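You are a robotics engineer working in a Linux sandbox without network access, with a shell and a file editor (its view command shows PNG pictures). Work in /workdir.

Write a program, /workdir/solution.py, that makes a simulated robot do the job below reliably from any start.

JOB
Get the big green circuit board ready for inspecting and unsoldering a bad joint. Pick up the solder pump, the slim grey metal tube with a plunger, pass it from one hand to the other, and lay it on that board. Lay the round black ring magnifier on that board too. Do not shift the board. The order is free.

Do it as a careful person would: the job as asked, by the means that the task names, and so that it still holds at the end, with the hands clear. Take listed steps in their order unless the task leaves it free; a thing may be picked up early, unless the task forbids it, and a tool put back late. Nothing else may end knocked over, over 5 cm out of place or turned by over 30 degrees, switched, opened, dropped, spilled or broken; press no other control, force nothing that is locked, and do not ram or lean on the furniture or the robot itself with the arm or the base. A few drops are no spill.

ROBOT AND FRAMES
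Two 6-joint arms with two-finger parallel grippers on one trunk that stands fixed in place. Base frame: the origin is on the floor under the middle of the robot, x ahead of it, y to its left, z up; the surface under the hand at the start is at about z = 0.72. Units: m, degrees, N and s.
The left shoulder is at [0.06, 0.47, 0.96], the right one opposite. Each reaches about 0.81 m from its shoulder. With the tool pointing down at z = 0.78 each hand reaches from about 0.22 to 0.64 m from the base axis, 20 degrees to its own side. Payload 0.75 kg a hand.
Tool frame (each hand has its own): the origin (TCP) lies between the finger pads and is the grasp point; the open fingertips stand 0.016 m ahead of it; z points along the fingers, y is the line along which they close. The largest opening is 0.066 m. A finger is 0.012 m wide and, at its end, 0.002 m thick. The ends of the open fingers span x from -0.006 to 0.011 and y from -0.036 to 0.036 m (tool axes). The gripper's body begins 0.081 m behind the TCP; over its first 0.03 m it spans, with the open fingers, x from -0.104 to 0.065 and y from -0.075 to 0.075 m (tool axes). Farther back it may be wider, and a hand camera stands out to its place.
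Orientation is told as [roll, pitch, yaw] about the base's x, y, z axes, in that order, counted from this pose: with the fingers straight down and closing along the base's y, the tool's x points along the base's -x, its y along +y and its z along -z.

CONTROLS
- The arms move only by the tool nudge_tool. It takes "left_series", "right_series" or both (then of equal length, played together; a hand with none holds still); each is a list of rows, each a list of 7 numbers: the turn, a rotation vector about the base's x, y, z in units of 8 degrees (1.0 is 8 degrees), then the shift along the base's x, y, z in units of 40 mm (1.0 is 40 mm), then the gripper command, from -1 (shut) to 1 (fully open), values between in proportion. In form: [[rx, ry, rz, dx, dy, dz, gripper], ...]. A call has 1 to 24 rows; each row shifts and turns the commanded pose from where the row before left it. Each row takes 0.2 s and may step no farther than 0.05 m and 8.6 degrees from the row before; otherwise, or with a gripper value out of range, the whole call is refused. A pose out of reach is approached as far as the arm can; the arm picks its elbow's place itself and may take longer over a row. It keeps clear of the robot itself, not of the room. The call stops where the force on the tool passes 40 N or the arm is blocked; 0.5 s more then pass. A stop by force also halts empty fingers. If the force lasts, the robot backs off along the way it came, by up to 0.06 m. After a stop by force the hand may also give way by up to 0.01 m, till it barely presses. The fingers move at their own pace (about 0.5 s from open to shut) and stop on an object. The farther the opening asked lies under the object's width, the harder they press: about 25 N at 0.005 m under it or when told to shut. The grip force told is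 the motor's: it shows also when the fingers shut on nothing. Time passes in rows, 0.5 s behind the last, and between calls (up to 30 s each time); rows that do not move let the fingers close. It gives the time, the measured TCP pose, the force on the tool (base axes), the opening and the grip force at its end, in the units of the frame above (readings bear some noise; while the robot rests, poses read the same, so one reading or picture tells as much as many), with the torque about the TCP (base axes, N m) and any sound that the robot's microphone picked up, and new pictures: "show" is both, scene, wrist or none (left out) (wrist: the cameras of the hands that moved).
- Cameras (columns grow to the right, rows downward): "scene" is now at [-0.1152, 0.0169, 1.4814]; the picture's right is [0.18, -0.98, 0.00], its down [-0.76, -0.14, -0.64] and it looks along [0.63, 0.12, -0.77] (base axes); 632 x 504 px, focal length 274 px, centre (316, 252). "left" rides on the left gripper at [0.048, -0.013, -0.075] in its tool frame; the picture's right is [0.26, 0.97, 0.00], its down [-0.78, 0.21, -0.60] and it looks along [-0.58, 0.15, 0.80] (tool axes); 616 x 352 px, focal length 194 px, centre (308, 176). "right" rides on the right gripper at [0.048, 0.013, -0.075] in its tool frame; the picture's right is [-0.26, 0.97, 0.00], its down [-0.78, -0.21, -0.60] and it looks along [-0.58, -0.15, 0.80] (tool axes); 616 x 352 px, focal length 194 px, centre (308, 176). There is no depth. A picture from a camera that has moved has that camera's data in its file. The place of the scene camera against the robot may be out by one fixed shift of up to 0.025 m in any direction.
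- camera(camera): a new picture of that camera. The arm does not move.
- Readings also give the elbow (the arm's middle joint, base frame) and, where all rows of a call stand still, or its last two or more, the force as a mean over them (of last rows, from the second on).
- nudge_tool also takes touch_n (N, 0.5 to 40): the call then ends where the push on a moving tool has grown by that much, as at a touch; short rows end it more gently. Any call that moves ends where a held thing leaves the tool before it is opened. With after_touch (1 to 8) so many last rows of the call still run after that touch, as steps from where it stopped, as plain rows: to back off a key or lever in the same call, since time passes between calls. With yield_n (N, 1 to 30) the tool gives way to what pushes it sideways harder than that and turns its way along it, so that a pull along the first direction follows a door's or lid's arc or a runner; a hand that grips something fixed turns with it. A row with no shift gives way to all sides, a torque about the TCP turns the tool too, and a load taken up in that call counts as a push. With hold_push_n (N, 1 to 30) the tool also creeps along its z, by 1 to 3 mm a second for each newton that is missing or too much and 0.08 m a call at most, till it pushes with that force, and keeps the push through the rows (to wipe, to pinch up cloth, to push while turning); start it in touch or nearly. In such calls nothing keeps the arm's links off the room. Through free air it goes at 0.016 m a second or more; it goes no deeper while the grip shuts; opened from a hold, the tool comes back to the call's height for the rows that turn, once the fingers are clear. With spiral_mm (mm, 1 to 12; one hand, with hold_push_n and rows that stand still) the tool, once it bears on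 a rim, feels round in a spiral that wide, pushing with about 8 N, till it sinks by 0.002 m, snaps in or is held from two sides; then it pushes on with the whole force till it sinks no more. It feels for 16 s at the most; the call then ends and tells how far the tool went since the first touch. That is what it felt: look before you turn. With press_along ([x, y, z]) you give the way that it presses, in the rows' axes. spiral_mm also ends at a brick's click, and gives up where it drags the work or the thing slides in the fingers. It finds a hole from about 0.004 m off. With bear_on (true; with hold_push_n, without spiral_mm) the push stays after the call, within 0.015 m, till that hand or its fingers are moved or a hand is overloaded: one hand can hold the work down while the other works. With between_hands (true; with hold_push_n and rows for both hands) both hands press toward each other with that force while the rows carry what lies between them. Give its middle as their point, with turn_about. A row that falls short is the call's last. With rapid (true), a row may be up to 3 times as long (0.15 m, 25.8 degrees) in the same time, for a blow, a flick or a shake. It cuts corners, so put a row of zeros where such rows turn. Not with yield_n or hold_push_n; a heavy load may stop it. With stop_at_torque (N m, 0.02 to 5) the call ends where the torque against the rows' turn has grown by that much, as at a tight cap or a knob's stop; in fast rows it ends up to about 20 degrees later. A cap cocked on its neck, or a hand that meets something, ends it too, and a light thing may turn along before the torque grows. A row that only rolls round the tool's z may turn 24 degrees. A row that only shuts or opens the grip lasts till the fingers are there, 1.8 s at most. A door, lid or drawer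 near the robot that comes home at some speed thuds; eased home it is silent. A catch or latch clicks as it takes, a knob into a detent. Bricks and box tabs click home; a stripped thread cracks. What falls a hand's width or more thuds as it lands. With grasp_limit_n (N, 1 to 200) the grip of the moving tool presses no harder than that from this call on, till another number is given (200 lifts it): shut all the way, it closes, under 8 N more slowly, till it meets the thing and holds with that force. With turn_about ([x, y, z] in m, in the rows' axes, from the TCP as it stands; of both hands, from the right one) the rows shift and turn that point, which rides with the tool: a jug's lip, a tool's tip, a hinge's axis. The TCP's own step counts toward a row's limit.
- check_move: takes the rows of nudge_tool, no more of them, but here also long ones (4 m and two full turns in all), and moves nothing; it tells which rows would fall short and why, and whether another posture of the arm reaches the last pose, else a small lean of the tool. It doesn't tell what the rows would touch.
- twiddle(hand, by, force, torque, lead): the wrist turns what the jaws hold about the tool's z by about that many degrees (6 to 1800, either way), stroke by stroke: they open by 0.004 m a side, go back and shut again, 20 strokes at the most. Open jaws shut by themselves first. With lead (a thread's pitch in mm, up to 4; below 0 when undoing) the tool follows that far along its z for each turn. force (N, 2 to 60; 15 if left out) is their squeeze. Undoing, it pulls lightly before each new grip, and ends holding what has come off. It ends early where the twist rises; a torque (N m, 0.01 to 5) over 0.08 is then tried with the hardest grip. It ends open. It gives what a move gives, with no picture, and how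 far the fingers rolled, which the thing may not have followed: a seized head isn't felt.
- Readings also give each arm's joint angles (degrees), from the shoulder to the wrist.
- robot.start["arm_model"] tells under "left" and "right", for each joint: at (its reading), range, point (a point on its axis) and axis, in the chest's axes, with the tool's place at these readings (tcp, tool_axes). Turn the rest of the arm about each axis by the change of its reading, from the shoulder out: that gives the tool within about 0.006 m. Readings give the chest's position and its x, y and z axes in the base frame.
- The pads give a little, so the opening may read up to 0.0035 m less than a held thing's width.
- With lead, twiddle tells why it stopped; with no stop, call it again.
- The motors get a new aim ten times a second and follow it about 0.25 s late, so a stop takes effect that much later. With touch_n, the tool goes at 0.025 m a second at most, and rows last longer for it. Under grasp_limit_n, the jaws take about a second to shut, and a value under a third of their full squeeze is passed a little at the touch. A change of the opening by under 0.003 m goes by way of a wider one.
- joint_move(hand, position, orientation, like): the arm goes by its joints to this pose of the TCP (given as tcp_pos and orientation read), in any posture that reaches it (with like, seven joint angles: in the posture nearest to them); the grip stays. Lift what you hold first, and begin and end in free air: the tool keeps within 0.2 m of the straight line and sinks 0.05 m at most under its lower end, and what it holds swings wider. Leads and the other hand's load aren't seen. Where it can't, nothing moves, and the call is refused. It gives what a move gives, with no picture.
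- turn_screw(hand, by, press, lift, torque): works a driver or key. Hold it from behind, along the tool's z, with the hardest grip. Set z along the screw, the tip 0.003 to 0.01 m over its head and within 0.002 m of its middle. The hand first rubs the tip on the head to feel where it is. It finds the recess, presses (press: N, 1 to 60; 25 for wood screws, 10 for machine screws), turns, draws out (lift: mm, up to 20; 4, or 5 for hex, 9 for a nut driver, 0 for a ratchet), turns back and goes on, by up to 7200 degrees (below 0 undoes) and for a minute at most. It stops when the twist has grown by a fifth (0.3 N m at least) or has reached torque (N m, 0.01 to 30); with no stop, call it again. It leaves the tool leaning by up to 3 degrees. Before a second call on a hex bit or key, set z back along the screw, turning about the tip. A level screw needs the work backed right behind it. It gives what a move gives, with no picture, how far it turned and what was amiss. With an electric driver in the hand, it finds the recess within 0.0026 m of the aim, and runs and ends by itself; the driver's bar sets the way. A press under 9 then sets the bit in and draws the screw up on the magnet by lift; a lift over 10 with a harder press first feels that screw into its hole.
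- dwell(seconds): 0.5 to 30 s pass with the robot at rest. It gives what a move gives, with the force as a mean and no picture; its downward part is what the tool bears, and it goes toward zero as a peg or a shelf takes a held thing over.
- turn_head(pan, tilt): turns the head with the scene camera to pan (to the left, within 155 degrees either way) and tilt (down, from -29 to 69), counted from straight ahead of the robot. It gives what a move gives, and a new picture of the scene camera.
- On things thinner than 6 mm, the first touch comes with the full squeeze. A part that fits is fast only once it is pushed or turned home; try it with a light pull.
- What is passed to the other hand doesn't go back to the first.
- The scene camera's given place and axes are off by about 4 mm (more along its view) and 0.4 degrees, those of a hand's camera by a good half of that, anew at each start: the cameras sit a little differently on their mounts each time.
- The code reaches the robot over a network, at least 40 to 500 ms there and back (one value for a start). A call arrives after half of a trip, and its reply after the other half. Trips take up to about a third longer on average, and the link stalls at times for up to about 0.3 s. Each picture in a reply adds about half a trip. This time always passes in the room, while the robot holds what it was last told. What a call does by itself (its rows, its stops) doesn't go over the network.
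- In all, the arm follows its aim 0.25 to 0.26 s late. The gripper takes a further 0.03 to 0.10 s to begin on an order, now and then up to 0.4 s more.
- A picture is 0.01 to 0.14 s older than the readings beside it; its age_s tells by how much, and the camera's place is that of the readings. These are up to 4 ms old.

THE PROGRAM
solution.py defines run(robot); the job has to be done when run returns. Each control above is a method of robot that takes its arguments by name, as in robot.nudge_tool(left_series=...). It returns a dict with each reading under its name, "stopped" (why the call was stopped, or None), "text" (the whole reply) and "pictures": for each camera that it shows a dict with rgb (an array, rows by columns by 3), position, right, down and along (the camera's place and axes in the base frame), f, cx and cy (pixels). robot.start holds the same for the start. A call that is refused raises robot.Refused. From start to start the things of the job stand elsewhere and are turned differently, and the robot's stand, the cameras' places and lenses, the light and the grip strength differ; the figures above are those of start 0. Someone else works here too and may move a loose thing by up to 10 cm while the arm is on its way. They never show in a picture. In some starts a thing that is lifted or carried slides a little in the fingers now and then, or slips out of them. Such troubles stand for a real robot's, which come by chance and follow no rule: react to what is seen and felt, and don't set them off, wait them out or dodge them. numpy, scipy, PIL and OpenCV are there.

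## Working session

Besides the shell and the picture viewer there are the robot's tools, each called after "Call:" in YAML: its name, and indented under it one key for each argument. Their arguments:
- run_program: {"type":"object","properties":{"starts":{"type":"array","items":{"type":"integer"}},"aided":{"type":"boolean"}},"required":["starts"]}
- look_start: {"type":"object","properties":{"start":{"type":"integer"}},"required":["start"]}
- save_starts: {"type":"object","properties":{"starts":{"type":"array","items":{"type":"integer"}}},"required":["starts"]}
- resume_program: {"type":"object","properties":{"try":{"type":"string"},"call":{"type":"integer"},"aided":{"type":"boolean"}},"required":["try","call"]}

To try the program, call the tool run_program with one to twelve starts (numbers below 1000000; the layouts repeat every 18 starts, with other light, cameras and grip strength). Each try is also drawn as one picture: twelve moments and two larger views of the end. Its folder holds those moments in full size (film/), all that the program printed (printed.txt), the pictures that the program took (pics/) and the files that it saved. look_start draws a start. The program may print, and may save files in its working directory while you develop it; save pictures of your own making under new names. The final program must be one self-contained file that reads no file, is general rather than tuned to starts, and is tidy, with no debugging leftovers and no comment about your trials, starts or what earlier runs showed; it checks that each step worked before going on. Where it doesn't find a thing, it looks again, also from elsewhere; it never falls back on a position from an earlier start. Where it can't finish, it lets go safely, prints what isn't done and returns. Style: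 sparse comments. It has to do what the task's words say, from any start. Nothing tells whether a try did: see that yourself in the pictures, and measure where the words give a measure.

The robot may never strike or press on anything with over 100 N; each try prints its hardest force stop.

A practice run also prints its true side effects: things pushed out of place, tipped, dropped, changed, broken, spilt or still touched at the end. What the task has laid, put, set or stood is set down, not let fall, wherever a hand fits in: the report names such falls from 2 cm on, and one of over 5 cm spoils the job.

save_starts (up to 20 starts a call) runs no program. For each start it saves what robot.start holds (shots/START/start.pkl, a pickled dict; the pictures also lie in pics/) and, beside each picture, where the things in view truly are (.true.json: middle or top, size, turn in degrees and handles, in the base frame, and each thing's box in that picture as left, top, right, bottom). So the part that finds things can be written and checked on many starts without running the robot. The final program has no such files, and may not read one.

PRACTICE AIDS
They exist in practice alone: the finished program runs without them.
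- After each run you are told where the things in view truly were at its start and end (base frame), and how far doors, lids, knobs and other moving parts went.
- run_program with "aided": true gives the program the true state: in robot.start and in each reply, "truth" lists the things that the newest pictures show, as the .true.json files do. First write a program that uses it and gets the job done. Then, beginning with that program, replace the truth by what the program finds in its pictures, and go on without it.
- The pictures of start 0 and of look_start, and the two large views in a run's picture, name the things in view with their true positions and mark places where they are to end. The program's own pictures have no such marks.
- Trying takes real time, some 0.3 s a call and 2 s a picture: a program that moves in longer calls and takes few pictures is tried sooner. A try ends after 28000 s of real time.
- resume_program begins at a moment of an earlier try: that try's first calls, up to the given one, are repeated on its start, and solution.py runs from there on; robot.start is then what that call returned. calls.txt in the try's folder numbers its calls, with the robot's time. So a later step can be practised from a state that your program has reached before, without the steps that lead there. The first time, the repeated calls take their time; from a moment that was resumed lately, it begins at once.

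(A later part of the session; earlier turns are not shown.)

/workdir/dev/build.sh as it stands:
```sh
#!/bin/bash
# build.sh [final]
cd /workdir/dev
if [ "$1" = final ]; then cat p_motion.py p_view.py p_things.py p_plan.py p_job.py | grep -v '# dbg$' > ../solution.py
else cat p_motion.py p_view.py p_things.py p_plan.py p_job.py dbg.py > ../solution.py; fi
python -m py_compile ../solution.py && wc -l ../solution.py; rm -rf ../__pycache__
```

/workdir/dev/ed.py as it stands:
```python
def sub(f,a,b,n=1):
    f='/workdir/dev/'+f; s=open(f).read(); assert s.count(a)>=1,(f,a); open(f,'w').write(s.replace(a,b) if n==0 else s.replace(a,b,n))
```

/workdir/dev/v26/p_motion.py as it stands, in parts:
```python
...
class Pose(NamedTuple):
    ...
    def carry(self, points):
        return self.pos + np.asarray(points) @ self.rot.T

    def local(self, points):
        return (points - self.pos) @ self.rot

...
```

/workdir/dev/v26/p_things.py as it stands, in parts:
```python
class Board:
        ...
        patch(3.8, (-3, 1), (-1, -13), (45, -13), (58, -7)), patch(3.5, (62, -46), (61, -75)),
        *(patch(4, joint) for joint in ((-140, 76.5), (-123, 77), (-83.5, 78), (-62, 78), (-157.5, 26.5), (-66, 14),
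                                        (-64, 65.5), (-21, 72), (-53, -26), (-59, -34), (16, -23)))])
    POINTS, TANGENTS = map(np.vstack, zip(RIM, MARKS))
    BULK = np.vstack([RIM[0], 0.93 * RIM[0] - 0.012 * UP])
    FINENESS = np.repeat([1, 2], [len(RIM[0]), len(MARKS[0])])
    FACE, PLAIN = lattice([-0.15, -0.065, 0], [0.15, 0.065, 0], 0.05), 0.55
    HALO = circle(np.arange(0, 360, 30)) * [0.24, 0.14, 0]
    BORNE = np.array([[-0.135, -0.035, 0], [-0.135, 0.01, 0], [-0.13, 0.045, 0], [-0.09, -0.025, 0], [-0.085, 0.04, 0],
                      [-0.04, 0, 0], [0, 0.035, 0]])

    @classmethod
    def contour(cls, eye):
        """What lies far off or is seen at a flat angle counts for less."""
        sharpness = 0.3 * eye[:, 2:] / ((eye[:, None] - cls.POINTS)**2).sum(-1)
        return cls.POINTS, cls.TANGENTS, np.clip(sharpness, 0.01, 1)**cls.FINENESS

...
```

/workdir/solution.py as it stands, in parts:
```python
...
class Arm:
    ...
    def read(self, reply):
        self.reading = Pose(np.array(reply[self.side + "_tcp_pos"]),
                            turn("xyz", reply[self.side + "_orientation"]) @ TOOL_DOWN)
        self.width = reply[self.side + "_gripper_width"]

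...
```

```bash
cd /workdir/dev; cat p_job.py; cat dbg.py
```

```text
class Job:
    def __init__(self, robot):
        self.robot, self.body = robot, Body(robot)
        self.arms = self.body.arms
        self.bench = self.overview = self.taker = None
        self.casts, self.last_seen, self.laid = {}, {}, {}
        self.meetings = cycle((15, -10, 35))

    def other(self, arm):
        return self.arms[arm is self.arms[0]]

    def view(self, pictures, arm=None):
        """The view from a hand or from the head, freed of the colour cast of that camera's first picture."""
        name = arm.side if arm else "scene"
        if name not in self.casts:
            self.casts[name] = View(pictures[name], arm).cast()
        return View(pictures[name], arm, self.casts[name])

    def travel(self, arm, goal, *via, show=False):
        """Takes the hand to goal, as high as it takes to keep it and its load clear on the way."""
        points, start = arm.bulk(), arm.place
        for height in np.arange(TABLE + 0.08, TABLE + 0.34, 0.02):
            stops = [place.raised(height) for place in (start, *via, goal)]
            way = [place for a, b in zip(stops, stops[1:]) for place in arm.between(a, b, np.linspace(0, 1, 9))]
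            swept = np.vstack([place.carry(points) for place in way])
            if swept[:, 2].min() > TABLE + 0.05 and self.bench.clearance(swept) > 0.035:
                break
        if height > start.pos[2] + 0.005:
            self.body.move(arm, stops[0], step=0.02)
        return self.body.move(arm, *stops[1:], *[goal] * bool(height > goal.pos[2]), step=0.025, show=show)

    @staticmethod
    def home(arm):
        side = SIDES[arm.side]
        return Pose(np.array([0.36, 0.36 * side, 1.02]), tool(-10 * side, 0, -30 * side))

    def park(self, arm):
        if np.linalg.norm(arm.place.pos - self.home(arm).pos) > 0.06:
            self.travel(arm, self.home(arm))

    def find_board(self):
        if self.bench:
            for arm in self.arms:
                self.park(arm)
        pictures = self.body.play({arm: arm.rows([self.home(arm)], 0.025) for arm in self.arms}, True)
        places = lattice([0.25, -0.4, TABLE + Board.HEIGHT], [0.75, 0.4, TABLE + Board.HEIGHT], Board.SPACING)
        score, ends = 0, []
        for pan, tilt in ((0, 48), (-15, 40), (15, 56)):
            view = self.view(self.robot.turn_head(pan=pan, tilt=tilt)["pictures"])
            for guess in view.scan(Board, places, Board.HALO, 2):
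                fits = [Fit(view, Board, Pose(guess.pos, guess.rot @ turn("ZYX", [flip, *Board.SLOPE])),
                            ways([0.012, 0.012, 0.005], [0.5, 0.5, 3])) for flip in (0, 180)]
                note('board', [round(float(f.score), 2) for f in fits])  # dbg
                if max(fit.score for fit in fits) > score:
                    score, ends = max(fit.score for fit in fits), fits
            if score > 0.45:
                break
        if score < 0.3:
            raise Trouble("the circuit board is not to be seen")
        # The hand with the better view helps to tell the board's ends apart.
        near = max((self.view(pictures, arm) for arm in self.arms), key=lambda near: near.extent(Board, ends[0].pose))
        fit = max(ends, key=lambda fit: fit.score + Fit(near, Board, fit.pose, near.arm.doubt(fit.pose.pos)).score)
        board = Pose(np.r_[fit.pose.pos[:2], TABLE + Board.HEIGHT],
                     turn("ZYX", [azimuth(fit.pose.rot[:, 0]), *Board.SLOPE]))
        self.bench, self.overview = Bench(board, self.laid), view
        for arm in self.arms:
            self.look(arm, pictures)

    def look(self, arm, pictures):
        """The view from this hand, after gauging the arm against the board where that shows."""
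        board, view = self.bench.board, self.view(pictures, arm)
        if arm.thing:
            view = view.past((arm.place @ arm.hold).carry(arm.thing.BULK))
        if view.extent(Board, board) > 12:
            fit = Fit(view, Board, board, arm.doubt(board.pos))
            if fit.score > 0.3:
                arm.gauge(fit.pose, board, fit.doubt)
            dbg(self, fit, fit.score > 0.3)  # dbg
        return self.view(pictures, arm)

    def merit(self, fit):
        """On the plain table, clutter round a fit makes it suspect; on the patterned board, a pattern within it."""
        plain = fit.shape.CORE if self.bench.on_board(fit.pose.pos) else fit.shape.HALO
        unrest = fit.view.unrest(plain, fit.pose.pos[None], fit.pose.rot[None])[0]
        return fit.score - 0.7 * unrest - 1.5 * max(0, 0.5 - fit.seen)

    def sight(self, view, thing, pose):
        """The fit of a thing that seems to lie about there; a hand's camera may be nearer, farther or askew."""
        guess = self.bench.lying(thing, pose.pos, azimuth(pose.rot[:, 0]))
        loose = float(bool(view.arm))
        nearer = np.r_[0.04 * loose * (view.camera.pos - guess.pos), 0, 0, 0]
        doubt = np.vstack([nearer, ways([0.007, 0.004, 0], [3 * loose, 3 * loose, 5], guess.rot)])
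        fit = Fit(self.bench.screened(view, guess.pos), thing, guess, doubt)
        dbg(self, fit, self.merit(fit) > thing.SURE)  # dbg
        return fit

    def spot(self, view, thing, middle, extent):
        """Fits of what looks most like the thing round that point, the best first."""
        table, board = self.bench.places(thing, middle, extent)
        guesses = self.bench.screened(view, TABLE * UP).scan(thing, table, thing.HALO, 3)
        guesses += view.scan(thing, board, thing.CORE, 3) if view.arm else []
        fits = [max((self.sight(view, thing, guess @ end) for end in thing.ENDS), key=self.merit) for guess in guesses]
        return sorted(fits, key=self.merit, reverse=True)

    def hints(self, thing):
        """Points worth a close look: where it was last, what the head sees, then all over the bench."""
        if thing in self.last_seen:
            yield self.last_seen.pop(thing)
        for pan, tilt in ((0, 48), (10, 56)):
            for arm in self.arms:
                self.park(arm)
            view = self.view(self.robot.turn_head(pan=pan, tilt=tilt)["pictures"])
            fits = self.spot(view, thing, np.array([0.46, 0]), np.array([0.24, 0.56]))
            fits.sort(key=lambda fit: 0.4 * np.linalg.norm(fit.pose.pos - self.bench.board.pos) - self.merit(fit))
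            yield from (fit.pose.carry(thing.MIDDLE) for fit in fits[:2])
        under = ([u, v, -Board.HEIGHT] for u, v in ((-0.09, -0.08), (0.04, -0.08), (-0.15, 0.06)))
        yield from map(self.bench.board.carry, (thing.SPOT, *under))
        for y, x in product((-0.36, -0.2, 0.2, 0.36), (0.38, 0.55)):
            yield np.array([x, y, TABLE])

    def reacher(self, thing, point):
        """The arm on that side; once the pump is passed, the taker keeps it as far as it reaches."""
        def distance(arm):
            return np.linalg.norm((point - arm.shoulder)[:2])

        if thing is Pump and self.taker and (distance(self.taker) < 0.7 or self.bench.on_board(point)):
            return self.taker
        return min(self.arms, key=distance)

    def view_of(self, arm, point):
        self.park(self.other(arm))
        place = plan_look(self.bench, arm, point)
        arm.opening = OPEN
        return self.look(arm, self.travel(arm, place, show=True))

    def find(self, thing):
        """The fit of the thing in a close view that has it in the middle."""
        for hint in self.hints(thing):
            for _ in range(3):
                point = self.bench.lying(thing, hint, 0).pos
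                try:
                    view = self.view_of(self.reacher(thing, point), point)
                except Unplanned:
                    break
                fit = next(iter(self.spot(view, thing, point, 0.16)), None)
                if not fit or self.merit(fit) < 0.8 * thing.SURE:
                    break
                hint = fit.pose.carry(thing.MIDDLE)
                if np.linalg.norm((hint - point)[:2]) < 0.05:
                    if self.merit(fit) < thing.SURE:
                        break
                    self.last_seen[thing] = hint
                    return fit
        raise Trouble("the " + thing.NAME + " is not to be seen")

    def follow(self, view, thing, pose, doubt, ends):
        """The fit of a thing that is being closed in on. Someone may have moved it meanwhile."""
        doubt = np.vstack([doubt, ways([0.005, 0.003, 0], [0, 0, 2], pose.rot)])
        view = self.bench.screened(view, pose.pos)
        fit = max((Fit(view, thing, pose @ end, doubt) for end in ends), key=lambda fit: fit.score)
        dbg(self, fit, fit.score > 0.45)  # dbg
        if fit.score < 0.45:
            raise Trouble("the " + thing.NAME + " is no longer where it was")
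        return fit

    def pick(self, arm, thing, fit):
        self.park(self.other(arm))
        arm.opening = thing.OPENING
        fits, pose = [fit], self.bench.lying(thing, fit.pose.pos, thing.heading([fit]))
        for _ in range(3):
            before, grip = pose, plan_grip(self.bench, arm, thing, pose)
            view = self.look(arm, self.travel(arm, (pose @ grip).backed(STANDOFFS[0]), show=True))
            fits.append(self.follow(view, thing, pose, 1.3 * arm.doubt(pose.pos), thing.ENDS))
            pose = self.bench.level(fits[-1].pose.pos, thing.heading(fits))
            if np.linalg.norm((pose.pos - before.pos)[:2]) < 0.012 and np.linalg.norm(spin(before.rot, pose.rot)) < 0.2:
                break
        for standoff in STANDOFFS[1:]:
            view = self.view(self.body.move(arm, (pose @ grip).backed(standoff), show=True), arm)
            fit = self.follow(view, thing, pose, ways([0.002, 0.002, 0.003], [2.5, 2.5, 0]), thing.ENDS[:1])
            pose = self.bench.level(fit.pose.pos, azimuth(fit.pose.rot[:, 0]))
        place = pose @ grip
        self.body.move(arm, place.backed(0.004), step=0.006)
        short = arm.place.local(place.pos)[2]
        note('  grip miss', np.round(arm.place.local(place.pos) * 1000, 1))  # dbg
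        if short > 0.01:
            raise Trouble("the fingers met something on the way down")
        arm.opening = thing.WIDTH + 0.008
        self.body.move(arm, place.backed(max(short - 0.006, 0)), step=0.003)
        note('  grip miss', np.round(arm.place.local(place.pos) * 1000, 1), self.robot.log[-1][2][arm.side + '_ft_force'])  # dbg
        way = plan_way_out(self.bench, arm, thing, pose)
        self.body.jaws(arm, 0)
        if not thing.GRIPS[0] < arm.width < thing.GRIPS[1]:
            raise Trouble("the fingers missed the " + thing.NAME)
        arm.take(thing, pose)
        self.body.move(arm, *map(arm.place.moved, way))

    def check_hold(self, arm, pictures=None):
        """Measures how the thing sits in the fingers."""
        view, thing = self.look(arm, pictures or self.robot.camera(camera=arm.side)["pictures"]), arm.thing
        if arm.width < 0.003:
            raise Trouble("the " + thing.NAME + " slipped out")
        guess = arm.place @ arm.hold
        doubt = ways([0.006, 0.0015, 0.003], [1.5, 7, 1.5], arm.place.rot)
        fit = Fit(view, thing, guess, levered(doubt, guess.pos - arm.place.pos))
        dbg(self, fit, fit.score > 0.4, True)  # dbg
        if fit.score > 0.4:
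            arm.hold = arm.place.inverse() @ fit.pose

    def hand_over(self, giver):
        taker, slant = self.other(giver), next(self.meetings)
        self.check_hold(giver)
        for _ in range(3):
            if not 0.009 < giver.hold.local(PAD)[0] < 0.05:
                self.set_down(giver)
                raise Trouble("the solder pump left no room for the other hand")
            hold, (give, grip) = giver.hold, plan_meeting(self.bench, giver, taker, slant)
            self.check_hold(giver, self.travel(giver, give.moved(0.025 * UP), show=True))
            if np.linalg.norm(giver.hold.pos - hold.pos) < 0.005 and abs(Pump.pitch(giver.hold) - Pump.pitch(hold)) < 7:
                break
        self.check_hold(giver, self.body.move(giver, give, show=True))
        mishap(self, giver, 'meet')  # dbg
        pump = held = giver.place @ giver.hold
        doubt = np.vstack([giver.doubt(held.pos), ways([0.003, 0.002, 0.002], [0, 2, 2], held.rot)])
        taker.opening = 0.05
        self.travel(taker, (pump @ grip).backed(0.12))
        for standoff in (0.07, 0.03, 0.01):
            view = self.look(taker, self.body.move(taker, (pump @ grip).backed(standoff), show=True))
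            fit = Fit(view, Pump, held, np.vstack([doubt, taker.doubt(held.pos)]))
            dbg(self, fit, fit.score > 0.38)  # dbg
            if fit.score > 0.38:
                pump = fit.pose
        if pump is held or giver.width < Pump.GRIPS[0]:
            raise Trouble("the taking hand does not see the solder pump")
        for _ in range(2):
            self.body.move(taker, pump @ grip, step=0.006)
            miss = taker.place.local((pump @ grip).pos)
            note('  take miss', np.round(miss * 1000, 1))  # dbg
            if np.abs(miss).max() < 0.0025:
                break
        self.body.jaws(taker, 0)
        if not Pump.GRIPS[0] < taker.width < Pump.GRIPS[1]:
            raise Trouble("the taking hand missed the solder pump")
        taker.take(Pump, pump)
        giver.thing, self.taker = None, taker
        self.body.jaws(giver, 0.05)
        self.body.move(giver, giver.place.backed(0.09), step=0.02)
        self.park(giver)

    def lay(self, arm, ground, spots, *via):
        """Lowers the thing by sight till it all but touches, so that nothing presses on the ground."""
        def strayed():
            return ground is self.bench.board and arm.gauged is not arm.reading

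        thing = arm.thing
        mishap(self, arm, 'before ' + thing.NAME)  # dbg
        self.check_hold(arm)
        rest = plan_rest(self.bench, arm, ground, spots)
        self.check_hold(arm, self.travel(arm, rest.moved(0.045 * UP), *(Pose(p, rest.rot) for p in via), show=True))
        if strayed():
            self.find_board()
            raise Trouble("the circuit board was not where it had been seen")
        mishap(self, arm, 'over ' + thing.NAME)  # dbg
        rest = plan_rest(self.bench, arm, ground, spots)
        self.check_hold(arm, self.body.move(arm, rest.moved(0.025 * UP), show=True))
        aim = arm.reading.pos[2]
        for _ in range(8):
            if strayed():
                raise Trouble("the circuit board gives way")
            room, borne = arm.room(ground), arm.reading.pos[2] > aim + 0.011
            note('  room %.1f lag %.1f' % (room * 1000, 1000 * (arm.reading.pos[2] - aim)))  # dbg
            if room < (0.015 if borne else 0.0025):
                break
            down = min(room, max(0.7 * room, 0.004))
            aim -= down
            self.check_hold(arm, self.body.move(arm, arm.place.moved(-down * UP), step=0.006, show=True))
        else:
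            raise Trouble("the " + thing.NAME + " does not come down")
        pose = arm.place @ arm.hold
        arm.thing, self.last_seen[thing] = None, pose.carry(thing.MIDDLE)
        self.body.jaws(arm, arm.width + RELEASE)
        self.body.move(arm, arm.place.moved(0.06 * UP))
        return pose

    def set_down(self, arm):
        """Puts the held thing on a bare patch of the table, well away from the board."""
        table = Pose(TABLE * UP)
        loops = np.vstack([radius * circle(np.arange(0, 361, 15)) for radius in (0.02, 0.05, 0.08, 0.11)])
        spots = []
        for spot in lattice([0.36, 0.24, 0], [0.48, 0.42, 0], 0.03) * [1, SIDES[arm.side], 1]:
            point = table.carry(spot)
            unrest = self.overview.unrest(loops, point[None], table.rot[None])[0]
            spots.append((20 * unrest + crowding(self.bench.clearance(point), 0.16), spot))
        self.lay(arm, table, sorted(spots, key=lambda spot: spot[0])[:4])

    def lay_on_board(self, arm):
        thing, board = arm.thing, self.bench.board
        spots = [(0, thing.SPOT)] + [(0.5 + 40 * np.linalg.norm(spot - thing.SPOT), spot) for spot in Board.BORNE]
        round_tub = board.local(arm.place.pos)[1] > 0.1
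        via = [np.r_[board.carry([-0.17, 0.17, 0])[:2], TABLE]] * bool(round_tub)
        self.laid[thing] = self.lay(arm, board, spots, *via)
        self.inspect(arm)

    def inspect(self, arm):
        """Checks that all that was laid lies on the board."""
        middle = np.mean([pose.carry(thing.MIDDLE) for thing, pose in self.laid.items()], axis=0)
        view = self.view_of(arm, middle)
        for thing, pose in list(self.laid.items()):
            fit = self.sight(view, thing, pose)
            if fit.score < 0.45:
                fit = next(iter(self.spot(view, thing, pose.pos, 0.08)), fit)
            if fit.score > 0.45 and self.bench.on_board(fit.pose.carry(thing.MIDDLE), 0.015):
                self.laid[thing] = fit.pose
            else:
                del self.laid[thing]
                print("The", thing.NAME, "is not seen on the board.")

    def recover(self):
        """Takes the hands back into free air; a hand that holds nothing opens."""
        for arm in sorted(self.arms, key=lambda arm: bool(arm.thing)):
            if arm.thing:
                self.body.jaws(arm, 0)
            if arm.thing and arm.width < 0.003:
                self.last_seen[arm.thing], arm.thing = arm.place.pos, None
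            if not arm.thing and arm.opening == 0:
                self.body.jaws(arm, max(arm.width + RELEASE, 0.036))
            if arm.place.pos[2] < TABLE + 0.22:
                self.body.move(arm, arm.place.moved(0.04 * UP) if arm.thing else arm.place.backed(0.06))
            if self.other(arm).thing:
                self.park(arm)

    def put(self, thing):
        """Brings the thing onto the board, taking up the work wherever a mishap has left it."""
        arm = next((arm for arm in self.arms if arm.thing), None)
        if not arm:
            fit = self.find(thing)
            arm = self.reacher(thing, fit.pose.pos)
            try:
                self.pick(arm, thing, fit)
            except Unplanned:
                if thing is Pump and not self.taker or not self.bench.on_board(fit.pose.carry(thing.MIDDLE), 0.015):
                    raise
                self.laid[thing] = fit.pose
                return
        if thing is Pump and arm is not self.taker:
            self.hand_over(arm)
            arm = self.taker
        self.lay_on_board(arm)

    def attempt(self, step, *arguments):
        try:
            return step(*arguments)
        except Trouble as trouble:
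            print("Setback:", trouble)
            note('## SETBACK', len(self.robot.log) - 1, trouble)  # dbg
        for _ in range(3):
            with suppress(Trouble):
                return self.recover()

    def work(self):
        for _ in range(3):
            if not self.bench:
                self.attempt(self.find_board)
        if not self.bench:
            raise Trouble("there is no board to lay things on")
        for thing in (Pump, Ring) * 2:
            for _ in range(6):
                if thing not in self.laid:
                    self.attempt(self.put, thing)
            for arm in self.arms * 3:
                if arm.thing:
                    self.attempt(self.set_down, arm)
            if any(arm.thing for arm in self.arms):
                raise Trouble("the " + thing.NAME + " cannot be set down")
        for arm in self.arms:
            self.attempt(self.park, arm)


def run(robot):
    robot = Rec(robot)  # dbg
    job = Job(robot)
    try:
        job.work()
    except Trouble as trouble:
        print("Stopped:", trouble)
    finally:  # dbg
        dbg_end(job)  # dbg
    for thing in (Pump, Ring):
        if thing not in job.laid:
            print("Not done: the", thing.NAME, "does not lie on the board.")


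import pickle
NOTES = []
def note(*a): NOTES.append(' '.join(map(str,a)))
class Rec:
    def __init__(s,robot):
        s._r=robot; s.start=robot.start if 'arm_model' in robot.start else {**pickle.load(open('/workdir/shots/0/start.pkl','rb')),**robot.start}; s.Refused=robot.Refused; s.log=[('start',{},robot.start)]; s.fits=[]; NOTES.clear()
    def __getattr__(s,n):
        f=getattr(s._r,n)
        def g(**k):
            r=f(**k); s.log.append((n,k,r)); return r
        return g
def dbg(job, fit, good, held=False):
    view,shape=fit.view,fit.shape
    k=len(job.robot.log)-1; arm=view.arm; side=arm.side if arm else 'scene'
    txt='%d %s %s %.2f u%.2f s%.2f z%.1f%s'%(k,side[0],shape.NAME.split()[-1][:4],fit.score,fit.unrest,fit.seen,fit.surprise,'' if good else ' BAD')
    if shape is Board: more='bias %s skew %s'%(np.round(arm.bias*1000,1),np.round(Rot.from_matrix(arm.skew).as_rotvec(degrees=True),1))
    elif held: h=arm.place.inverse()@fit.pose; more='hold %s s %.1f pitch %.1f w %.1f'%(np.round(h.pos*1000,1),h.local(PAD)[0]*1000,shape.pitch(h),arm.width*1000)
    else: more='at %s yaw %.0f d %s'%(np.round(fit.pose.pos*1000),azimuth(fit.pose.rot[:,0]),np.round((fit.pose.pos-fit.guess.pos)*1000,1))
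    note(txt,more)
    px,_,w=view.outline(shape,fit.pose.pos[None],fit.pose.rot[None])
    job.robot.fits.append(dict(k=k,side=side,shape=shape.NAME,txt=txt,px=px[0][w[0]>0],good=good,pose=tuple(fit.pose),guess=tuple(fit.guess),doubt=fit.doubt,place=tuple(arm.place) if arm else None,score=fit.score,unrest=fit.unrest,seen=fit.seen,held=bool(held),camera=tuple(view.camera),arm=dict(bias=arm.bias,skew=arm.skew,spread=arm.spread,gauged=tuple(arm.gauged)) if arm else None))
def dbg_end(job):
    open('dbg.txt','w').write('\n'.join(NOTES)+'\n')
    pickle.dump(job.robot.log,open('log.pkl','wb')); pickle.dump((job.robot.fits,tuple(job.bench.board) if job.bench else None),open('fits.pkl','wb'))

MISHAPS=[]
def mishap(job,arm,tag):
    if tag in MISHAPS:
        MISHAPS.remove(tag); note('## TEST DROP',tag,len(job.robot.log))
        job.body.jaws(arm,arm.width+0.012); job.body.jaws(arm,0)
    if tag=='before solder pump' and 'regrasp' in MISHAPS: MISHAPS.remove('regrasp')
_grips=Pump.grips
Pump.grips=staticmethod(lambda: (g for g in _grips() if 'regrasp' not in MISHAPS or g[1][0]<0.01))
```

View /workdir/runs/032_start82/film.png

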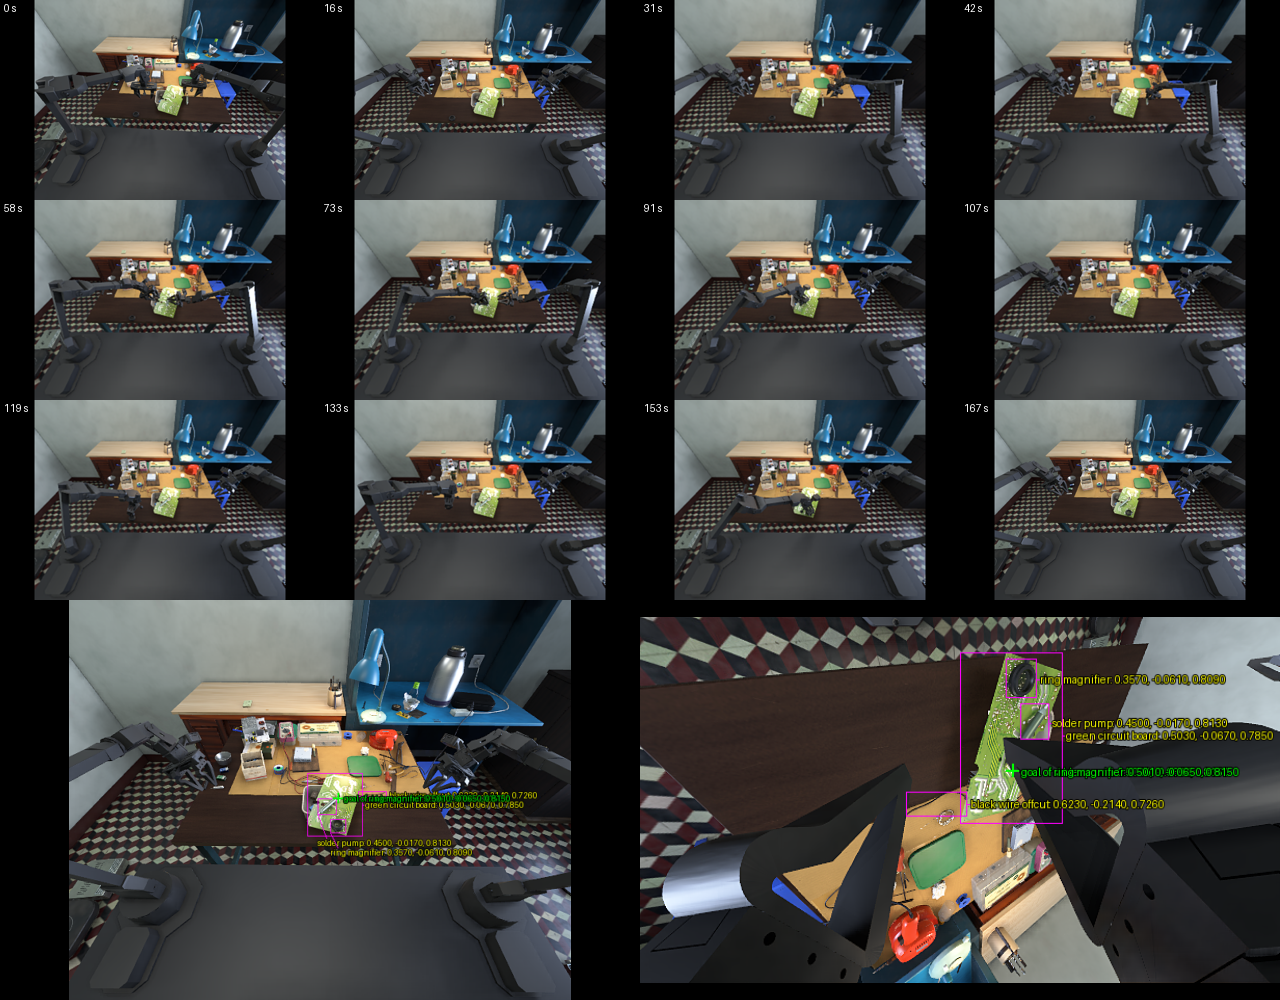

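```bash
cd /workdir; for r in 032_start82 032_start75; do ls runs/$r/pics | tail -4; grep -n "plan lay" runs/$r/dbg.txt; tail -8 runs/$r/dbg.txt; done; cat dev/mont.py
```

```text
070_left.json
070_left.png
074_left.json
074_left.png
49:   plan lay the solder pump cost 0.88
52:   plan lay the solder pump cost 0.83
84:   plan lay the ring magnifier cost 1.61
87:   plan lay the ring magnifier cost 1.60
  room 8.1 lag 3.3
53 l boar 0.50 u0.60 s0.51 z0.3 bias [ -0.1 -13.6   2.3] skew [-1.6 -1.7 -1.8]
53 l magn 0.75 u0.13 s0.86 z0.3 hold [ 2.9 -2.8  9.7] s -2.9 pitch 19.6 w 52.0
  room 1.7 lag 2.6
   plan look there cost 2.91
56 l boar 0.65 u0.69 s0.90 z0.9 bias [  2.2 -13.5   0.1] skew [-1.  -2.1 -1.4]
56 l pump 0.71 u0.09 s1.00 z0.5 at [454. -25. 816.] yaw -42 d [-0.9 -0.2  2.7]
56 l magn 0.84 u0.08 s1.00 z0.5 at [363. -69. 809.] yaw -141 d [ 1.2 -1.5 -1. ]
068_left.json
068_left.png
072_left.json
072_left.png
40:   plan lay the solder pump cost 0.84
43:   plan lay the solder pump cost 0.80
74:   plan lay the ring magnifier cost 1.62
77:   plan lay the ring magnifier cost 1.70
  room 6.9 lag 0.7
50 l boar 0.50 u0.61 s0.51 z0.5 bias [-18.   -6.6   4.5] skew [-1.   1.4  0. ]
50 l magn 0.77 u0.18 s0.85 z0.5 hold [ 5.3 -2.2  9. ] s 1.8 pitch 20.6 w 51.9
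  room 1.4 lag -0.2
   plan look there cost 2.90
53 l boar 0.65 u0.74 s0.91 z0.6 bias [-18.7  -7.3   3.1] skew [-0.7  1.4 -0.5]
53 l pump 0.70 u0.10 s1.00 z0.8 at [431. -26. 814.] yaw -42 d [ 4.  -2.9  0.8]
53 l magn 0.83 u0.09 s1.00 z0.7 at [342. -70. 807.] yaw 42 d [ 1.2 -1.8 -3.1]
import sys
from PIL import Image
import numpy as np
def mont(paths,cols,out,scale=1,gamma=1):
    ims=[Image.open(p).convert('RGB') for p in paths]
    w=max(i.width for i in ims);h=max(i.height for i in ims)
    W=Image.new('RGB',(w*cols,h*((len(ims)+cols-1)//cols)))
    for k,i in enumerate(ims): W.paste(i,(w*(k%cols),h*(k//cols)))
    if gamma!=1: W=Image.fromarray((255*(np.array(W)/255.)**gamma).astype('u1'))
    if scale!=1: W=W.resize((int(W.width*scale),int(W.height*scale)),Image.LANCZOS)
    W.save(out)
if __name__=='__main__':
    mont(sys.argv[4:],int(sys.argv[1]),'/workdir/dev/m.png',float(sys.argv[2]),float(sys.argv[3]))
```

```bash
cd /workdir; python dev/mont.py 2 1 1 runs/032_start82/pics/074_left.png runs/032_start75/pics/072_left.png runs/032_start73/pics/$(ls runs/032_start73/pics | tail -1) runs/032_start77/pics/$(ls runs/032_start77/pics | tail -1); cat dev/t.py; grep -h "plan lay the ring" runs/03[12]*/dbg.txt | awk '{print $NF}' | tr '\n' ' '
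```

```text
from lib import *
print(len(hand(0.04)))
for i in range(18):
    s=start(i); T=truth(i); c=np.array(T['green circuit board']['centre'])
    bench=Bench(Pose(np.r_[c[:2],0.801],turn('ZYX',[-16,1,2.5])),{})
    L,R=Arm('left',s),Arm('right',s)
    import io,contextlib
    out=[]; t0=time.time(); NOTES.clear()
    def ang(rot):
        e=Rot.from_matrix(rot@TOOL_DOWN).as_euler('ZXY',degrees=True); return '(%4.0f p%3.0f r%3.0f)'%(e[0],-e[2],e[1])
    buf=io.StringIO()
    with contextlib.redirect_stdout(buf):
      for arm,thing in ((R,Pump),(L,Ring)):
        t=T[thing.NAME]; pose=bench.lying(thing,np.array(t['centre']),t['yaw']+(180 if thing is Pump else 158))
        try:
            plan_look(bench,arm,pose.pos)
            g=plan_grip(bench,arm,thing,pose); place=pose@g
            out.append(ang(g.rot if thing is Pump else place.rot)+' c%.0f sl%.0f'%(1000*bench.clearance(place.carry(hand(thing.OPENING))),arm.slack(place)))
            arm.reading=place; arm.thing=thing; arm.hold=g.inverse()
            out.append('out %.0f'%(1000*np.linalg.norm(plan_way_out(bench,arm,thing,pose)[-1][:2])))
            if thing is Pump:
                give,grip=plan_meeting(bench,R,L,15); take=give@R.hold@grip
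                out.append('meet'+ang(take.rot)+'z%.3f'%take.pos[2]); L.thing=Pump; L.hold=grip.inverse(); arm=L
            spots=[(0,thing.SPOT)]+[(0.5+40*np.linalg.norm(spot-thing.SPOT),spot) for spot in Board.BORNE]
            rest=plan_rest(bench,arm,bench.board,spots); p=rest@arm.hold
            out.append('lay'+ang(bench.board.rot.T@rest.rot)+str(np.round(bench.board.local(p.carry(thing.MIDDLE))*1000).astype(int)))
            bench.laid[thing]=p; L.thing=None
        except Trouble as e: out.append(str(e))
    print(i,*out,'|',*[l.split()[-1] for l in NOTES],'t%.1f'%(time.time()-t0))
0.06 0.12 0.73 0.68 0.08 0.18 0.04 0.03 0.85 0.84 2.89 2.84 0.93 0.84 0.83 0.92 0.07 0.10 0.16 0.22 0.18 0.73 0.41 0.39 0.08 0.08 0.10 0.08 1.62 1.70 0.09 0.12 0.34 0.31 0.21 0.26 0.00 0.00 1.61 1.60 
```

View /workdir/dev/m.png

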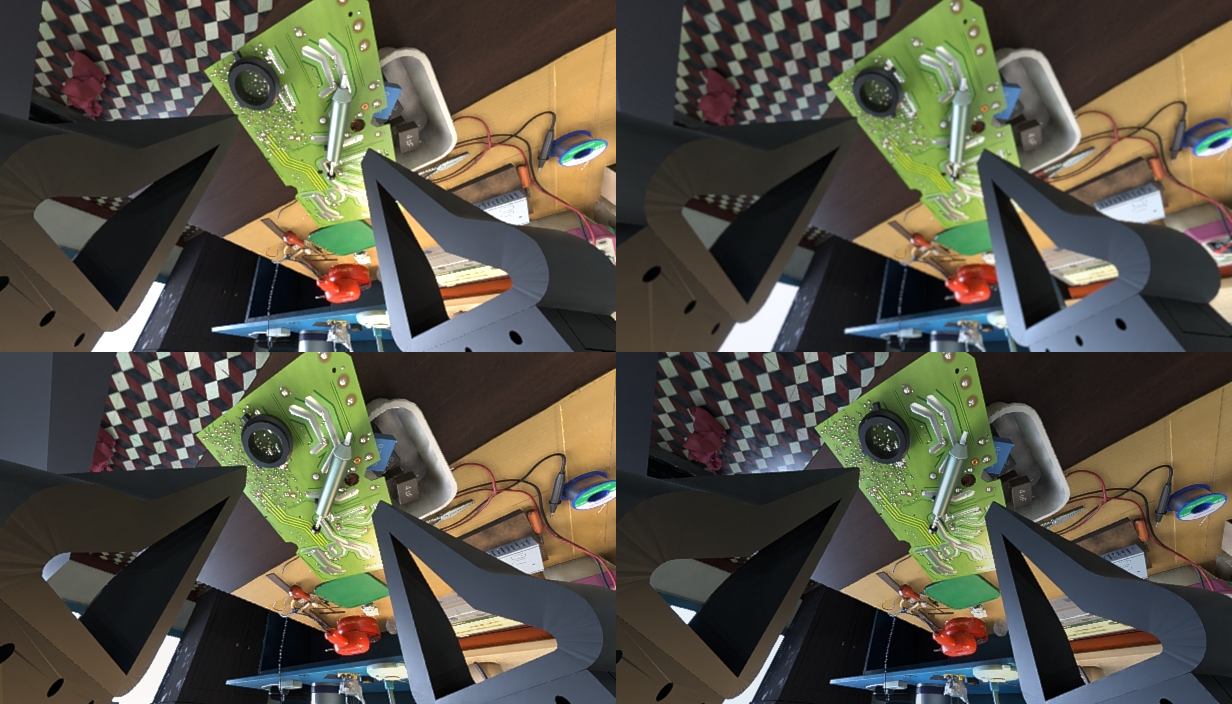

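```bash
cd /workdir/dev; cat > rp.py <<'E'
from lib import *
import glob,pickle
for d in sorted(glob.glob('/workdir/runs/03[12]_*')):
    fits,b=pickle.load(open(d+'/fits.pkl','rb')); b=Pose(*b)
    r=[f for f in fits if f['shape']=='ring magnifier'][-1]; p=[f for f in fits if f['shape']=='solder pump'][-1]
    P=Pose(*p['pose'])
    print(d[-14:],'ring',np.round(b.local(r['pose'][0])*1000),'pump nozzle',np.round(b.local(P.carry([-0.0535,0,0]))*1000),'knob',np.round(b.local(P.carry([0.093,0,0]))*1000))
E
python rp.py; python t.py
```

```text
/031_start5011 ring [-130.  -11.    9.] pump nozzle [-94.  71.   9.] knob [ 15. -27.   8.]
/031_start5012 ring [-129.  -12.    8.] pump nozzle [-106.   59.    9.] knob [ 22. -13.   9.]
/031_start5027 ring [-128.  -12.    5.] pump nozzle [-101.   66.   10.] knob [ 22. -14.  10.]
/031_start5029 ring [-129.  -11.   10.] pump nozzle [-93.  73.  10.] knob [ 16. -25.   9.]
/031_start5058 ring [-129.   -9.    9.] pump nozzle [-108.   60.    8.] knob [ 19. -14.   9.]
/031_start5071 ring [-128.  -14.    7.] pump nozzle [-138.   82.    9.] knob [-27. -14.  10.]
/031_start5120 ring [-129.  -11.   10.] pump nozzle [-107.   57.   10.] knob [ 22. -12.  10.]
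ns/031_start68 ring [-128.  -12.    5.] pump nozzle [-101.   62.   10.] knob [ 25. -11.   7.]
/032_start5028 ring [-129.  -10.    7.] pump nozzle [-88.  81.  10.] knob [  2. -34.   9.]
/032_start5119 ring [-126.  -16.    4.] pump nozzle [-95.  71.   9.] knob [ 17. -24.   8.]
/032_start5135 ring [-126.  -13.    8.] pump nozzle [-99.  65.  10.] knob [ 24. -14.   8.]
ns/032_start72 ring [-128.  -10.    8.] pump nozzle [-106.   60.    9.] knob [ 20. -15.   9.]
ns/032_start73 ring [-128.  -12.    8.] pump nozzle [-100.   69.    9.] knob [ 12. -26.   8.]
ns/032_start74 ring [-127.  -11.   10.] pump nozzle [-102.   64.   11.] knob [ 25. -10.  12.]
ns/032_start75 ring [-135.  -34.    5.] pump nozzle [-110.   56.   10.] knob [22. -7. 12.]
ns/032_start76 ring [-126.  -11.    9.] pump nozzle [-99.  64.  10.] knob [ 21. -20.   9.]
ns/032_start77 ring [-130.  -14.    8.] pump nozzle [-104.   65.    9.] knob [ 14. -21.   9.]
ns/032_start78 ring [-130.  -11.    8.] pump nozzle [-98.  71.   9.] knob [ 21. -15.   8.]
ns/032_start81 ring [-128.  -11.    8.] pump nozzle [-97.  72.   8.] knob [ 18. -19.   8.]
ns/032_start82 ring [-135.  -36.    7.] pump nozzle [-109.   54.   12.] knob [24. -8. 14.]
824
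0 (  -0 p -0 r  0) c118 sl16 out 0 meet( -10 p 12 r-50)z0.865 lay( -29 p 12 r  0)[-48  27  10] ( -58 p 18 r -0) c36 sl16 out 3 lay( -26 p 18 r  0)[-127  -12    8] | 2.80 0.00 0.00 2.43 0.34 2.80 0.86 0.05 0.76 t0.4
1 (  -0 p-12 r 24) c12 sl16 out 34 meet( -10 p 12 r-50)z0.865 lay( -39 p 12 r  0)[-48  27  10] ( 112 p 18 r  0) c100 sl15 out 3 lay( -37 p 18 r  0)[-127  -12    8] | 2.80 4.92 0.52 2.44 0.00 2.80 0.09 0.01 0.25 t0.7
2 (  -0 p -0 r -6) c34 sl12 out 15 meet( -10 p 12 r-50)z0.865 lay( -32 p 12 r  0)[-48  27  10] (  95 p 18 r  0) c79 sl26 out 3 lay( -30 p 18 r  0)[-127  -12    8] | 2.80 0.26 0.31 2.43 0.00 2.80 0.00 0.00 0.52 t0.4
3 (  -0 p -0 r  0) c156 sl28 out 0 meet( -10 p 12 r-50)z0.865 lay( -35 p 12 r  0)[-48  27  10] ( -87 p 18 r  0) c56 sl17 out 3 lay( -33 p 18 r  0)[-127  -12    8] | 2.80 0.00 0.00 2.43 0.49 2.80 0.00 0.00 0.40 t0.3
4 (  -0 p 24 r  0) c20 sl19 out 93 meet(  -0 p 12 r-55)z0.864 lay( -35 p 12 r  0)[-48  27  10] ( -95 p 21 r  0) c57 sl6 out 31 lay( -32 p 21 r  0)[-127  -12    8] | 2.80 1.20 1.08 2.88 0.37 2.80 1.07 0.43 0.42 t0.8
5 (  -0 p -6 r -6) c182 sl15 out 1 meet( -20 p 12 r-45)z0.865 lay( -35 p 12 r  0)[-48  27  10] ( -53 p 12 r  0) c46 sl16 out 2 lay( -33 p 12 r  0)[-127  -12    8] | 2.80 0.18 0.00 2.41 0.52 2.80 0.18 0.00 0.62 t0.3
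6 (  -0 p -0 r 12) c23 sl19 out 17 meet( -20 p 12 r-50)z0.865 lay( -41 p 15 r  0)[-48  27  12] ( -95 p 18 r  0) c79 sl16 out 3 lay( -39 p 18 r -0)[-127  -12    8] | 2.80 0.65 0.18 2.44 1.18 2.80 0.00 0.00 0.47 t0.4
7 (  -0 p -6 r  6) c134 sl18 out 1 meet( -20 p 12 r-45)z0.865 lay( -41 p 15 r  0)[-48  27  12] (  40 p 18 r  0) c109 sl24 out 3 lay( -39 p 18 r  0)[-127  -12    8] | 2.80 0.18 0.00 2.41 1.20 2.80 0.50 0.00 0.46 t0.3
8 (  -0 p -0 r -6) c125 sl11 out 1 meet( -10 p 12 r-50)z0.865 lay( -29 p 12 r  0)[-48  27  10] (  37 p 18 r -0) c173 sl17 out 3 lay( -26 p 18 r  0)[-127  -12    8] | 2.80 0.35 0.14 2.43 0.34 2.80 0.00 0.00 0.75 t0.3
9 (  -0 p -6 r  0) c23 sl15 out 30 meet( -20 p 12 r-45)z0.865 lay( -39 p 12 r  0)[-48  27  10] ( -83 p 18 r  0) c51 sl16 out 18 lay( -37 p 18 r  0)[-127  -12    8] | 2.80 0.23 0.44 2.41 0.00 2.80 0.50 0.18 0.22 t0.5
10 (  -0 p  6 r 24) c16 sl14 out 33 meet( -10 p 12 r-45)z0.865 lay( -35 p 12 r  0)[-48  27  10] (  97 p 18 r  0) c81 sl16 out 3 lay( -33 p 18 r  0)[-127  -12    8] | 2.80 3.54 0.36 2.38 0.45 2.80 0.00 0.00 0.40 t0.5
11 (  -0 p -0 r  0) c137 sl24 out 0 meet( -10 p 12 r-50)z0.865 lay( -35 p 12 r  0)[-48  27  10] (  68 p 18 r  0) c218 sl26 out 3 lay( -33 p 18 r  0)[-127  -12    8] | 2.80 0.00 0.00 2.43 0.49 2.80 0.00 0.00 0.40 t0.3
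12 ( 180 p -0 r  0) c116 sl21 out 0 meet( -10 p 12 r-50)z0.865 lay( -35 p 12 r  0)[-48  27  10] (  43 p 18 r  0) c113 sl22 out 3 lay( -33 p 18 r  0)[-127  -12    8] | 2.80 0.45 0.00 2.43 0.48 2.80 0.00 0.00 0.40 t0.3
13 (  -0 p -0 r  0) c136 sl20 out 0 meet( -10 p 12 r-50)z0.865 lay( -39 p 12 r  0)[-85  40  10] ( -62 p 18 r  0) c50 sl15 out 3 lay( -35 p 21 r  0)[-127  -12    9] | 2.80 0.00 0.00 2.43 2.73 2.80 0.51 0.00 3.18 t0.4
14 (  -0 p -0 r  0) c38 sl20 out 0 meet( -10 p 12 r-50)z0.865 lay( -33 p 12 r  0)[-85  40  10] (  17 p 18 r  0) c204 sl14 out 3 lay( -41 p 21 r  0)[-135  -35    9] | 2.80 0.00 0.09 2.43 2.35 2.80 0.05 0.02 2.33 t0.5
15 (  -0 p -6 r  0) c52 sl14 out 1 meet( -20 p 12 r-45)z0.865 lay( -32 p 12 r  0)[-48  27  10] (   9 p 18 r  0) c52 sl19 out 3 lay( -30 p 18 r  0)[-127  -12    8] | 2.80 0.11 0.04 2.41 0.00 2.80 0.00 0.00 0.58 t0.3
16 (  -0 p -0 r  0) c172 sl27 out 0 meet( -10 p 12 r-50)z0.865 lay( -35 p 12 r -0)[-48  27  10] ( -73 p 18 r  0) c37 sl12 out 17 lay( -33 p 18 r  0)[-127  -12    8] | 2.80 0.00 0.00 2.43 0.48 2.80 0.12 0.18 0.40 t0.4
17 (  -0 p -0 r  0) c136 sl25 out 0 meet( -10 p 12 r-50)z0.865 lay( -35 p 12 r  0)[-48  27  10] (-150 p 18 r  0) c185 sl20 out 3 lay( -33 p 18 r  0)[-127  -12    8] | 2.80 0.00 0.00 2.43 0.48 2.80 0.00 0.00 0.40 t0.3
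```

```bash
cd /workdir/dev; python - <<'E'
from ed import sub
sub('p_things.py','[[-0.135, -0.035, 0], [-0.135, 0.01, 0]','[[-0.126, -0.036, 0], [-0.132, 0.01, 0]')
E
./build.sh; python t.py | cut -c1-260 | sed -n '14,17p'
```

```text
1298 ../solution.py
12 ( 180 p -0 r  0) c116 sl21 out 0 meet( -10 p 12 r-50)z0.865 lay( -35 p 12 r  0)[-48  27  10] (  43 p 18 r  0) c113 sl22 out 3 lay( -33 p 18 r  0)[-127  -12    8] | 2.80 0.45 0.00 2.43 0.48 2.80 0.00 0.00 0.40 t0.3
13 (  -0 p -0 r  0) c136 sl20 out 0 meet( -10 p 12 r-50)z0.865 lay( -39 p 12 r  0)[-85  40  10] ( -62 p 18 r  0) c50 sl15 out 3 lay( -35 p 21 r  0)[-127  -12    9] | 2.80 0.00 0.00 2.43 2.73 2.80 0.51 0.00 3.18 t0.4
14 (  -0 p -0 r  0) c38 sl20 out 0 meet( -10 p 12 r-50)z0.865 lay( -33 p 12 r  0)[-85  40  10] (  17 p 18 r  0) c204 sl14 out 3 lay( -19 p 21 r  0)[-127  -12    9] | 2.80 0.00 0.09 2.43 2.35 2.80 0.05 0.02 2.39 t0.4
15 (  -0 p -6 r  0) c52 sl14 out 1 meet( -20 p 12 r-45)z0.865 lay( -32 p 12 r  0)[-48  27  10] (   9 p 18 r  0) c52 sl19 out 3 lay( -30 p 18 r  0)[-127  -12    8] | 2.80 0.11 0.04 2.41 0.00 2.80 0.00 0.00 0.58 t0.3
```

```bash
cd /workdir/dev; ./build.sh final; cd ..; grep -nE "dbg|note\(|mishap\(|pickle|open\(|Rec\b|MISHAP|start[0-9]|trial|debug|truth" solution.py; awk 'length>120{print FILENAME": "FNR": "length}' solution.py; python -m pyflakes solution.py 2>&1 | head; python -m pycodestyle --max-line-length=120 solution.py 2>&1 | head; grep -nE '#|"""' solution.py | cut -c1-150; python - <<'E'
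import ast,re,collections
src=open('/workdir/solution.py').read(); t=ast.parse(src)
names=set()
for n in ast.walk(t):
    if isinstance(n,(ast.FunctionDef,ast.ClassDef)): names.add(n.name)
    if isinstance(n,ast.Name) and isinstance(n.ctx,ast.Store): names.add(n.id)
    if isinstance(n,ast.Attribute) and isinstance(n.ctx,ast.Store): names.add(n.attr)
    if isinstance(n,ast.arg): names.add(n.arg)
print('once:',[n for n in names if len(re.findall(r'\b'+n+r'\b',src))<2])
loads={n.attr for n in ast.walk(t) if isinstance(n,ast.Attribute) and isinstance(n.ctx,ast.Load)}
print('attrs never read:',{n.attr for n in ast.walk(t) if isinstance(n,ast.Attribute) and isinstance(n.ctx,ast.Store)}-loads)
for f in ast.walk(t):
    if isinstance(f,ast.FunctionDef):
        st={n.id for n in ast.walk(f) if isinstance(n,ast.Name) and isinstance(n.ctx,ast.Store)}|{a.arg for a in f.args.args}
        ld={n.id for n in ast.walk(f) if isinstance(n,ast.Name) and isinstance(n.ctx,ast.Load)}
        if st-ld-{'_','self','cls'}: print(f.name,st-ld-{'_','self','cls'})
E
```

```text
1243 ../solution.py
python3.13: No module named pyflakes
python3.13: No module named pycodestyle
1:"""Lays the solder pump, passed from hand to hand, and the ring magnifier on the green circuit board.
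5:"""
29:    """A step did not work out."""
33:    """No way was found to do a step."""
84:    """Fingers down, pitched to point along yaw, then rolled about that heading."""
94:    """Points on one finger, in the tool frame."""
137:        """Where the tool is, as far as the error of its readings is known."""
141:        """What the readings show when the tool is at that place."""
145:        """The ways in which the hand may misplace a point; they grow as it leaves the posture last gauged."""
152:        """Corrects the readings by a landmark that was seen in one pose and lies in another."""
158:        """Notes what the fingers have shut on; they have drawn it to their middle."""
164:        """Points on the hand and on what it holds, in the tool frame."""
170:        """How far the held thing may still be lowered; the fingers keep farther from the ground than it does."""
188:        """Degrees left to the nearest joint limit; below zero the pose is out of reach."""
193:        """A cost that grows towards the limits of the arm."""
204:        """Straight where the arm can follow; wide turns go the way that the joints allow."""
214:        """Poses from start to goal, easing in and out."""
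227:        """Turns and shifts through these places. Where a joint turns back, its play is taken up first."""
244:    """Moves the arms and keeps their readings up to date."""
251:        """Runs the rows of each arm and gives the last pictures; raises where the arms were stopped."""
283:    """A picture with its camera, and a mask of what the own fingers leave free."""
301:        """The camera's colour cast, taken from the robot's own grey parts: the fingers, or the deck below the head."""
306:        """The same view with what lies behind a convex body masked out."""
319:        """Brightness, green less red, green less blue and visibility at these pixels."""
329:        """Pixels on the outline of a shape in many poses, their outward normals and weights."""
347:        """How well each pose agrees with the picture, from 0 to 1, and what share of it is in view."""
357:        """The weight of the outline that is in view."""
362:        """The share of a loop of points that looks patterned rather than plain, in each pose."""
370:        """The best poses for a shape that lies at one of these places, well apart from each other."""
394:    """The pose of a shape in a view, sought around a guess.
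397:    """
418:        """Differential evolution round a middle, from blurred to sharp edges."""
437:        """Pulls the outline to the nearest edges by robust least squares; all may lie a little outside or inside."""
464:    """Rows of doubt: shifts along and turns about the axes."""
470:    """The same doubt for a shape that lies at lever from the centre of the turns."""
475:    """Evenly spread points and tangents along chains of corners (mm) that keep the shape on their left."""
487:    """The corners, clockwise, of a round patch or of a track with round ends along these middle points."""
500:    """Origin in the middle of the top face, x along the long side, away from the cut corner."""
507:    # The hole, the broad solder tracks and the big joints.
526:        """What lies far off or is seen at a flat angle counts for less."""
541:    """Origin on the axis of the barrel, x towards the plunger. The button stands at x = 0.039."""
548:    # Points on the flanks: x, radius, flare, weight. Points on the rims: x, radius, way out, angle, weight.
596:        """The metal is greyer than what is behind it, or lighter; the knob is greyer or darker."""
606:        """Grey, or dark green where it mirrors the underside of the board."""
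616:        """Ways to take it, as cost, point and tool turn. The cheap ones leave the nozzle's end to the other hand."""
624:        """The pitch of the tool at which it lies level."""
629:    """Origin in the middle of the ring, z up, x between the two lugs."""
661:        """The direction in which a pair of dark grey lugs stands out most; the ring itself may hide one."""
685:    """The table, the board with the heat sink under it, the tub on which it lies and what has been laid on it."""
704:        """The share of these points on the table that the board hides from the eye."""
710:        """The view of what lies at that point: the board hides some of the table."""
718:        """The frame of the surface under a point."""
722:        """The pose at this point that is level with the surface under it."""
727:        """The pose of a thing that rests on the surface under this point."""
732:        """Where a thing could lie within that extent round a point: on the table, and on the board."""
741:    """The option (cost, ...) whose cost and surcharge are least together."""
759:    """A place from which the hand's camera sees the ground round a point, also under the board."""
774:    """The place of the tool, relative to a lying thing, at which to shut the fingers."""
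798:    """The shifts that take a gripped thing out from beside or under the board, and up."""
818:    """Where the giver holds the pump, low over the board, and the taker's place relative to the pump."""
843:    """The place of the tool at which the held thing comes to rest on one of the spots, given as (cost, point)."""
884:        """The view from a hand or from the head, freed of the colour cast of that camera's first picture."""
891:        """Takes the hand to goal, as high as it takes to keep it and its load clear on the way."""
930:        # The hand with the better view helps to tell the board's ends apart.
940:        """The view from this hand, after gauging the arm against the board where that shows."""
951:        """On the plain table, clutter round a fit makes it suspect; on the patterned board, a pattern within it."""
957:        """The fit of a thing that seems to lie about there; a hand's camera may be nearer, farther or askew."""
966:        """Fits of what looks most like the thing round that point, the best first."""
974:        """Points worth a close look: where it was last, what the head sees, then all over the bench."""
990:        """The arm on that side; once the pump is passed, the taker keeps it as far as it reaches."""
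1005:        """The fit of the thing in a close view that has it in the middle."""
1025:        """The fit of a thing that is being closed in on. Someone may have moved it meanwhile."""
1063:        """Measures how the thing sits in the fingers."""
1111:        """Lowers the thing by sight till it all but touches, so that nothing presses on the ground."""
1143:        """Puts the held thing on a bare patch of the table, well away from the board."""
1162:        """Checks that all that was laid lies on the board."""
1176:        """Takes the hands back into free air; a hand that holds nothing opens."""
1190:        """Brings the thing onto the board, taking up the work wherever a mishap has left it."""
once: ['run', '__matmul__']
attrs never read: set()
```

```bash
cd /workdir; mkdir -p dev/v27; cp dev/p_*.py dev/dbg.py solution.py dev/v27/
```

```text
(no output)
```

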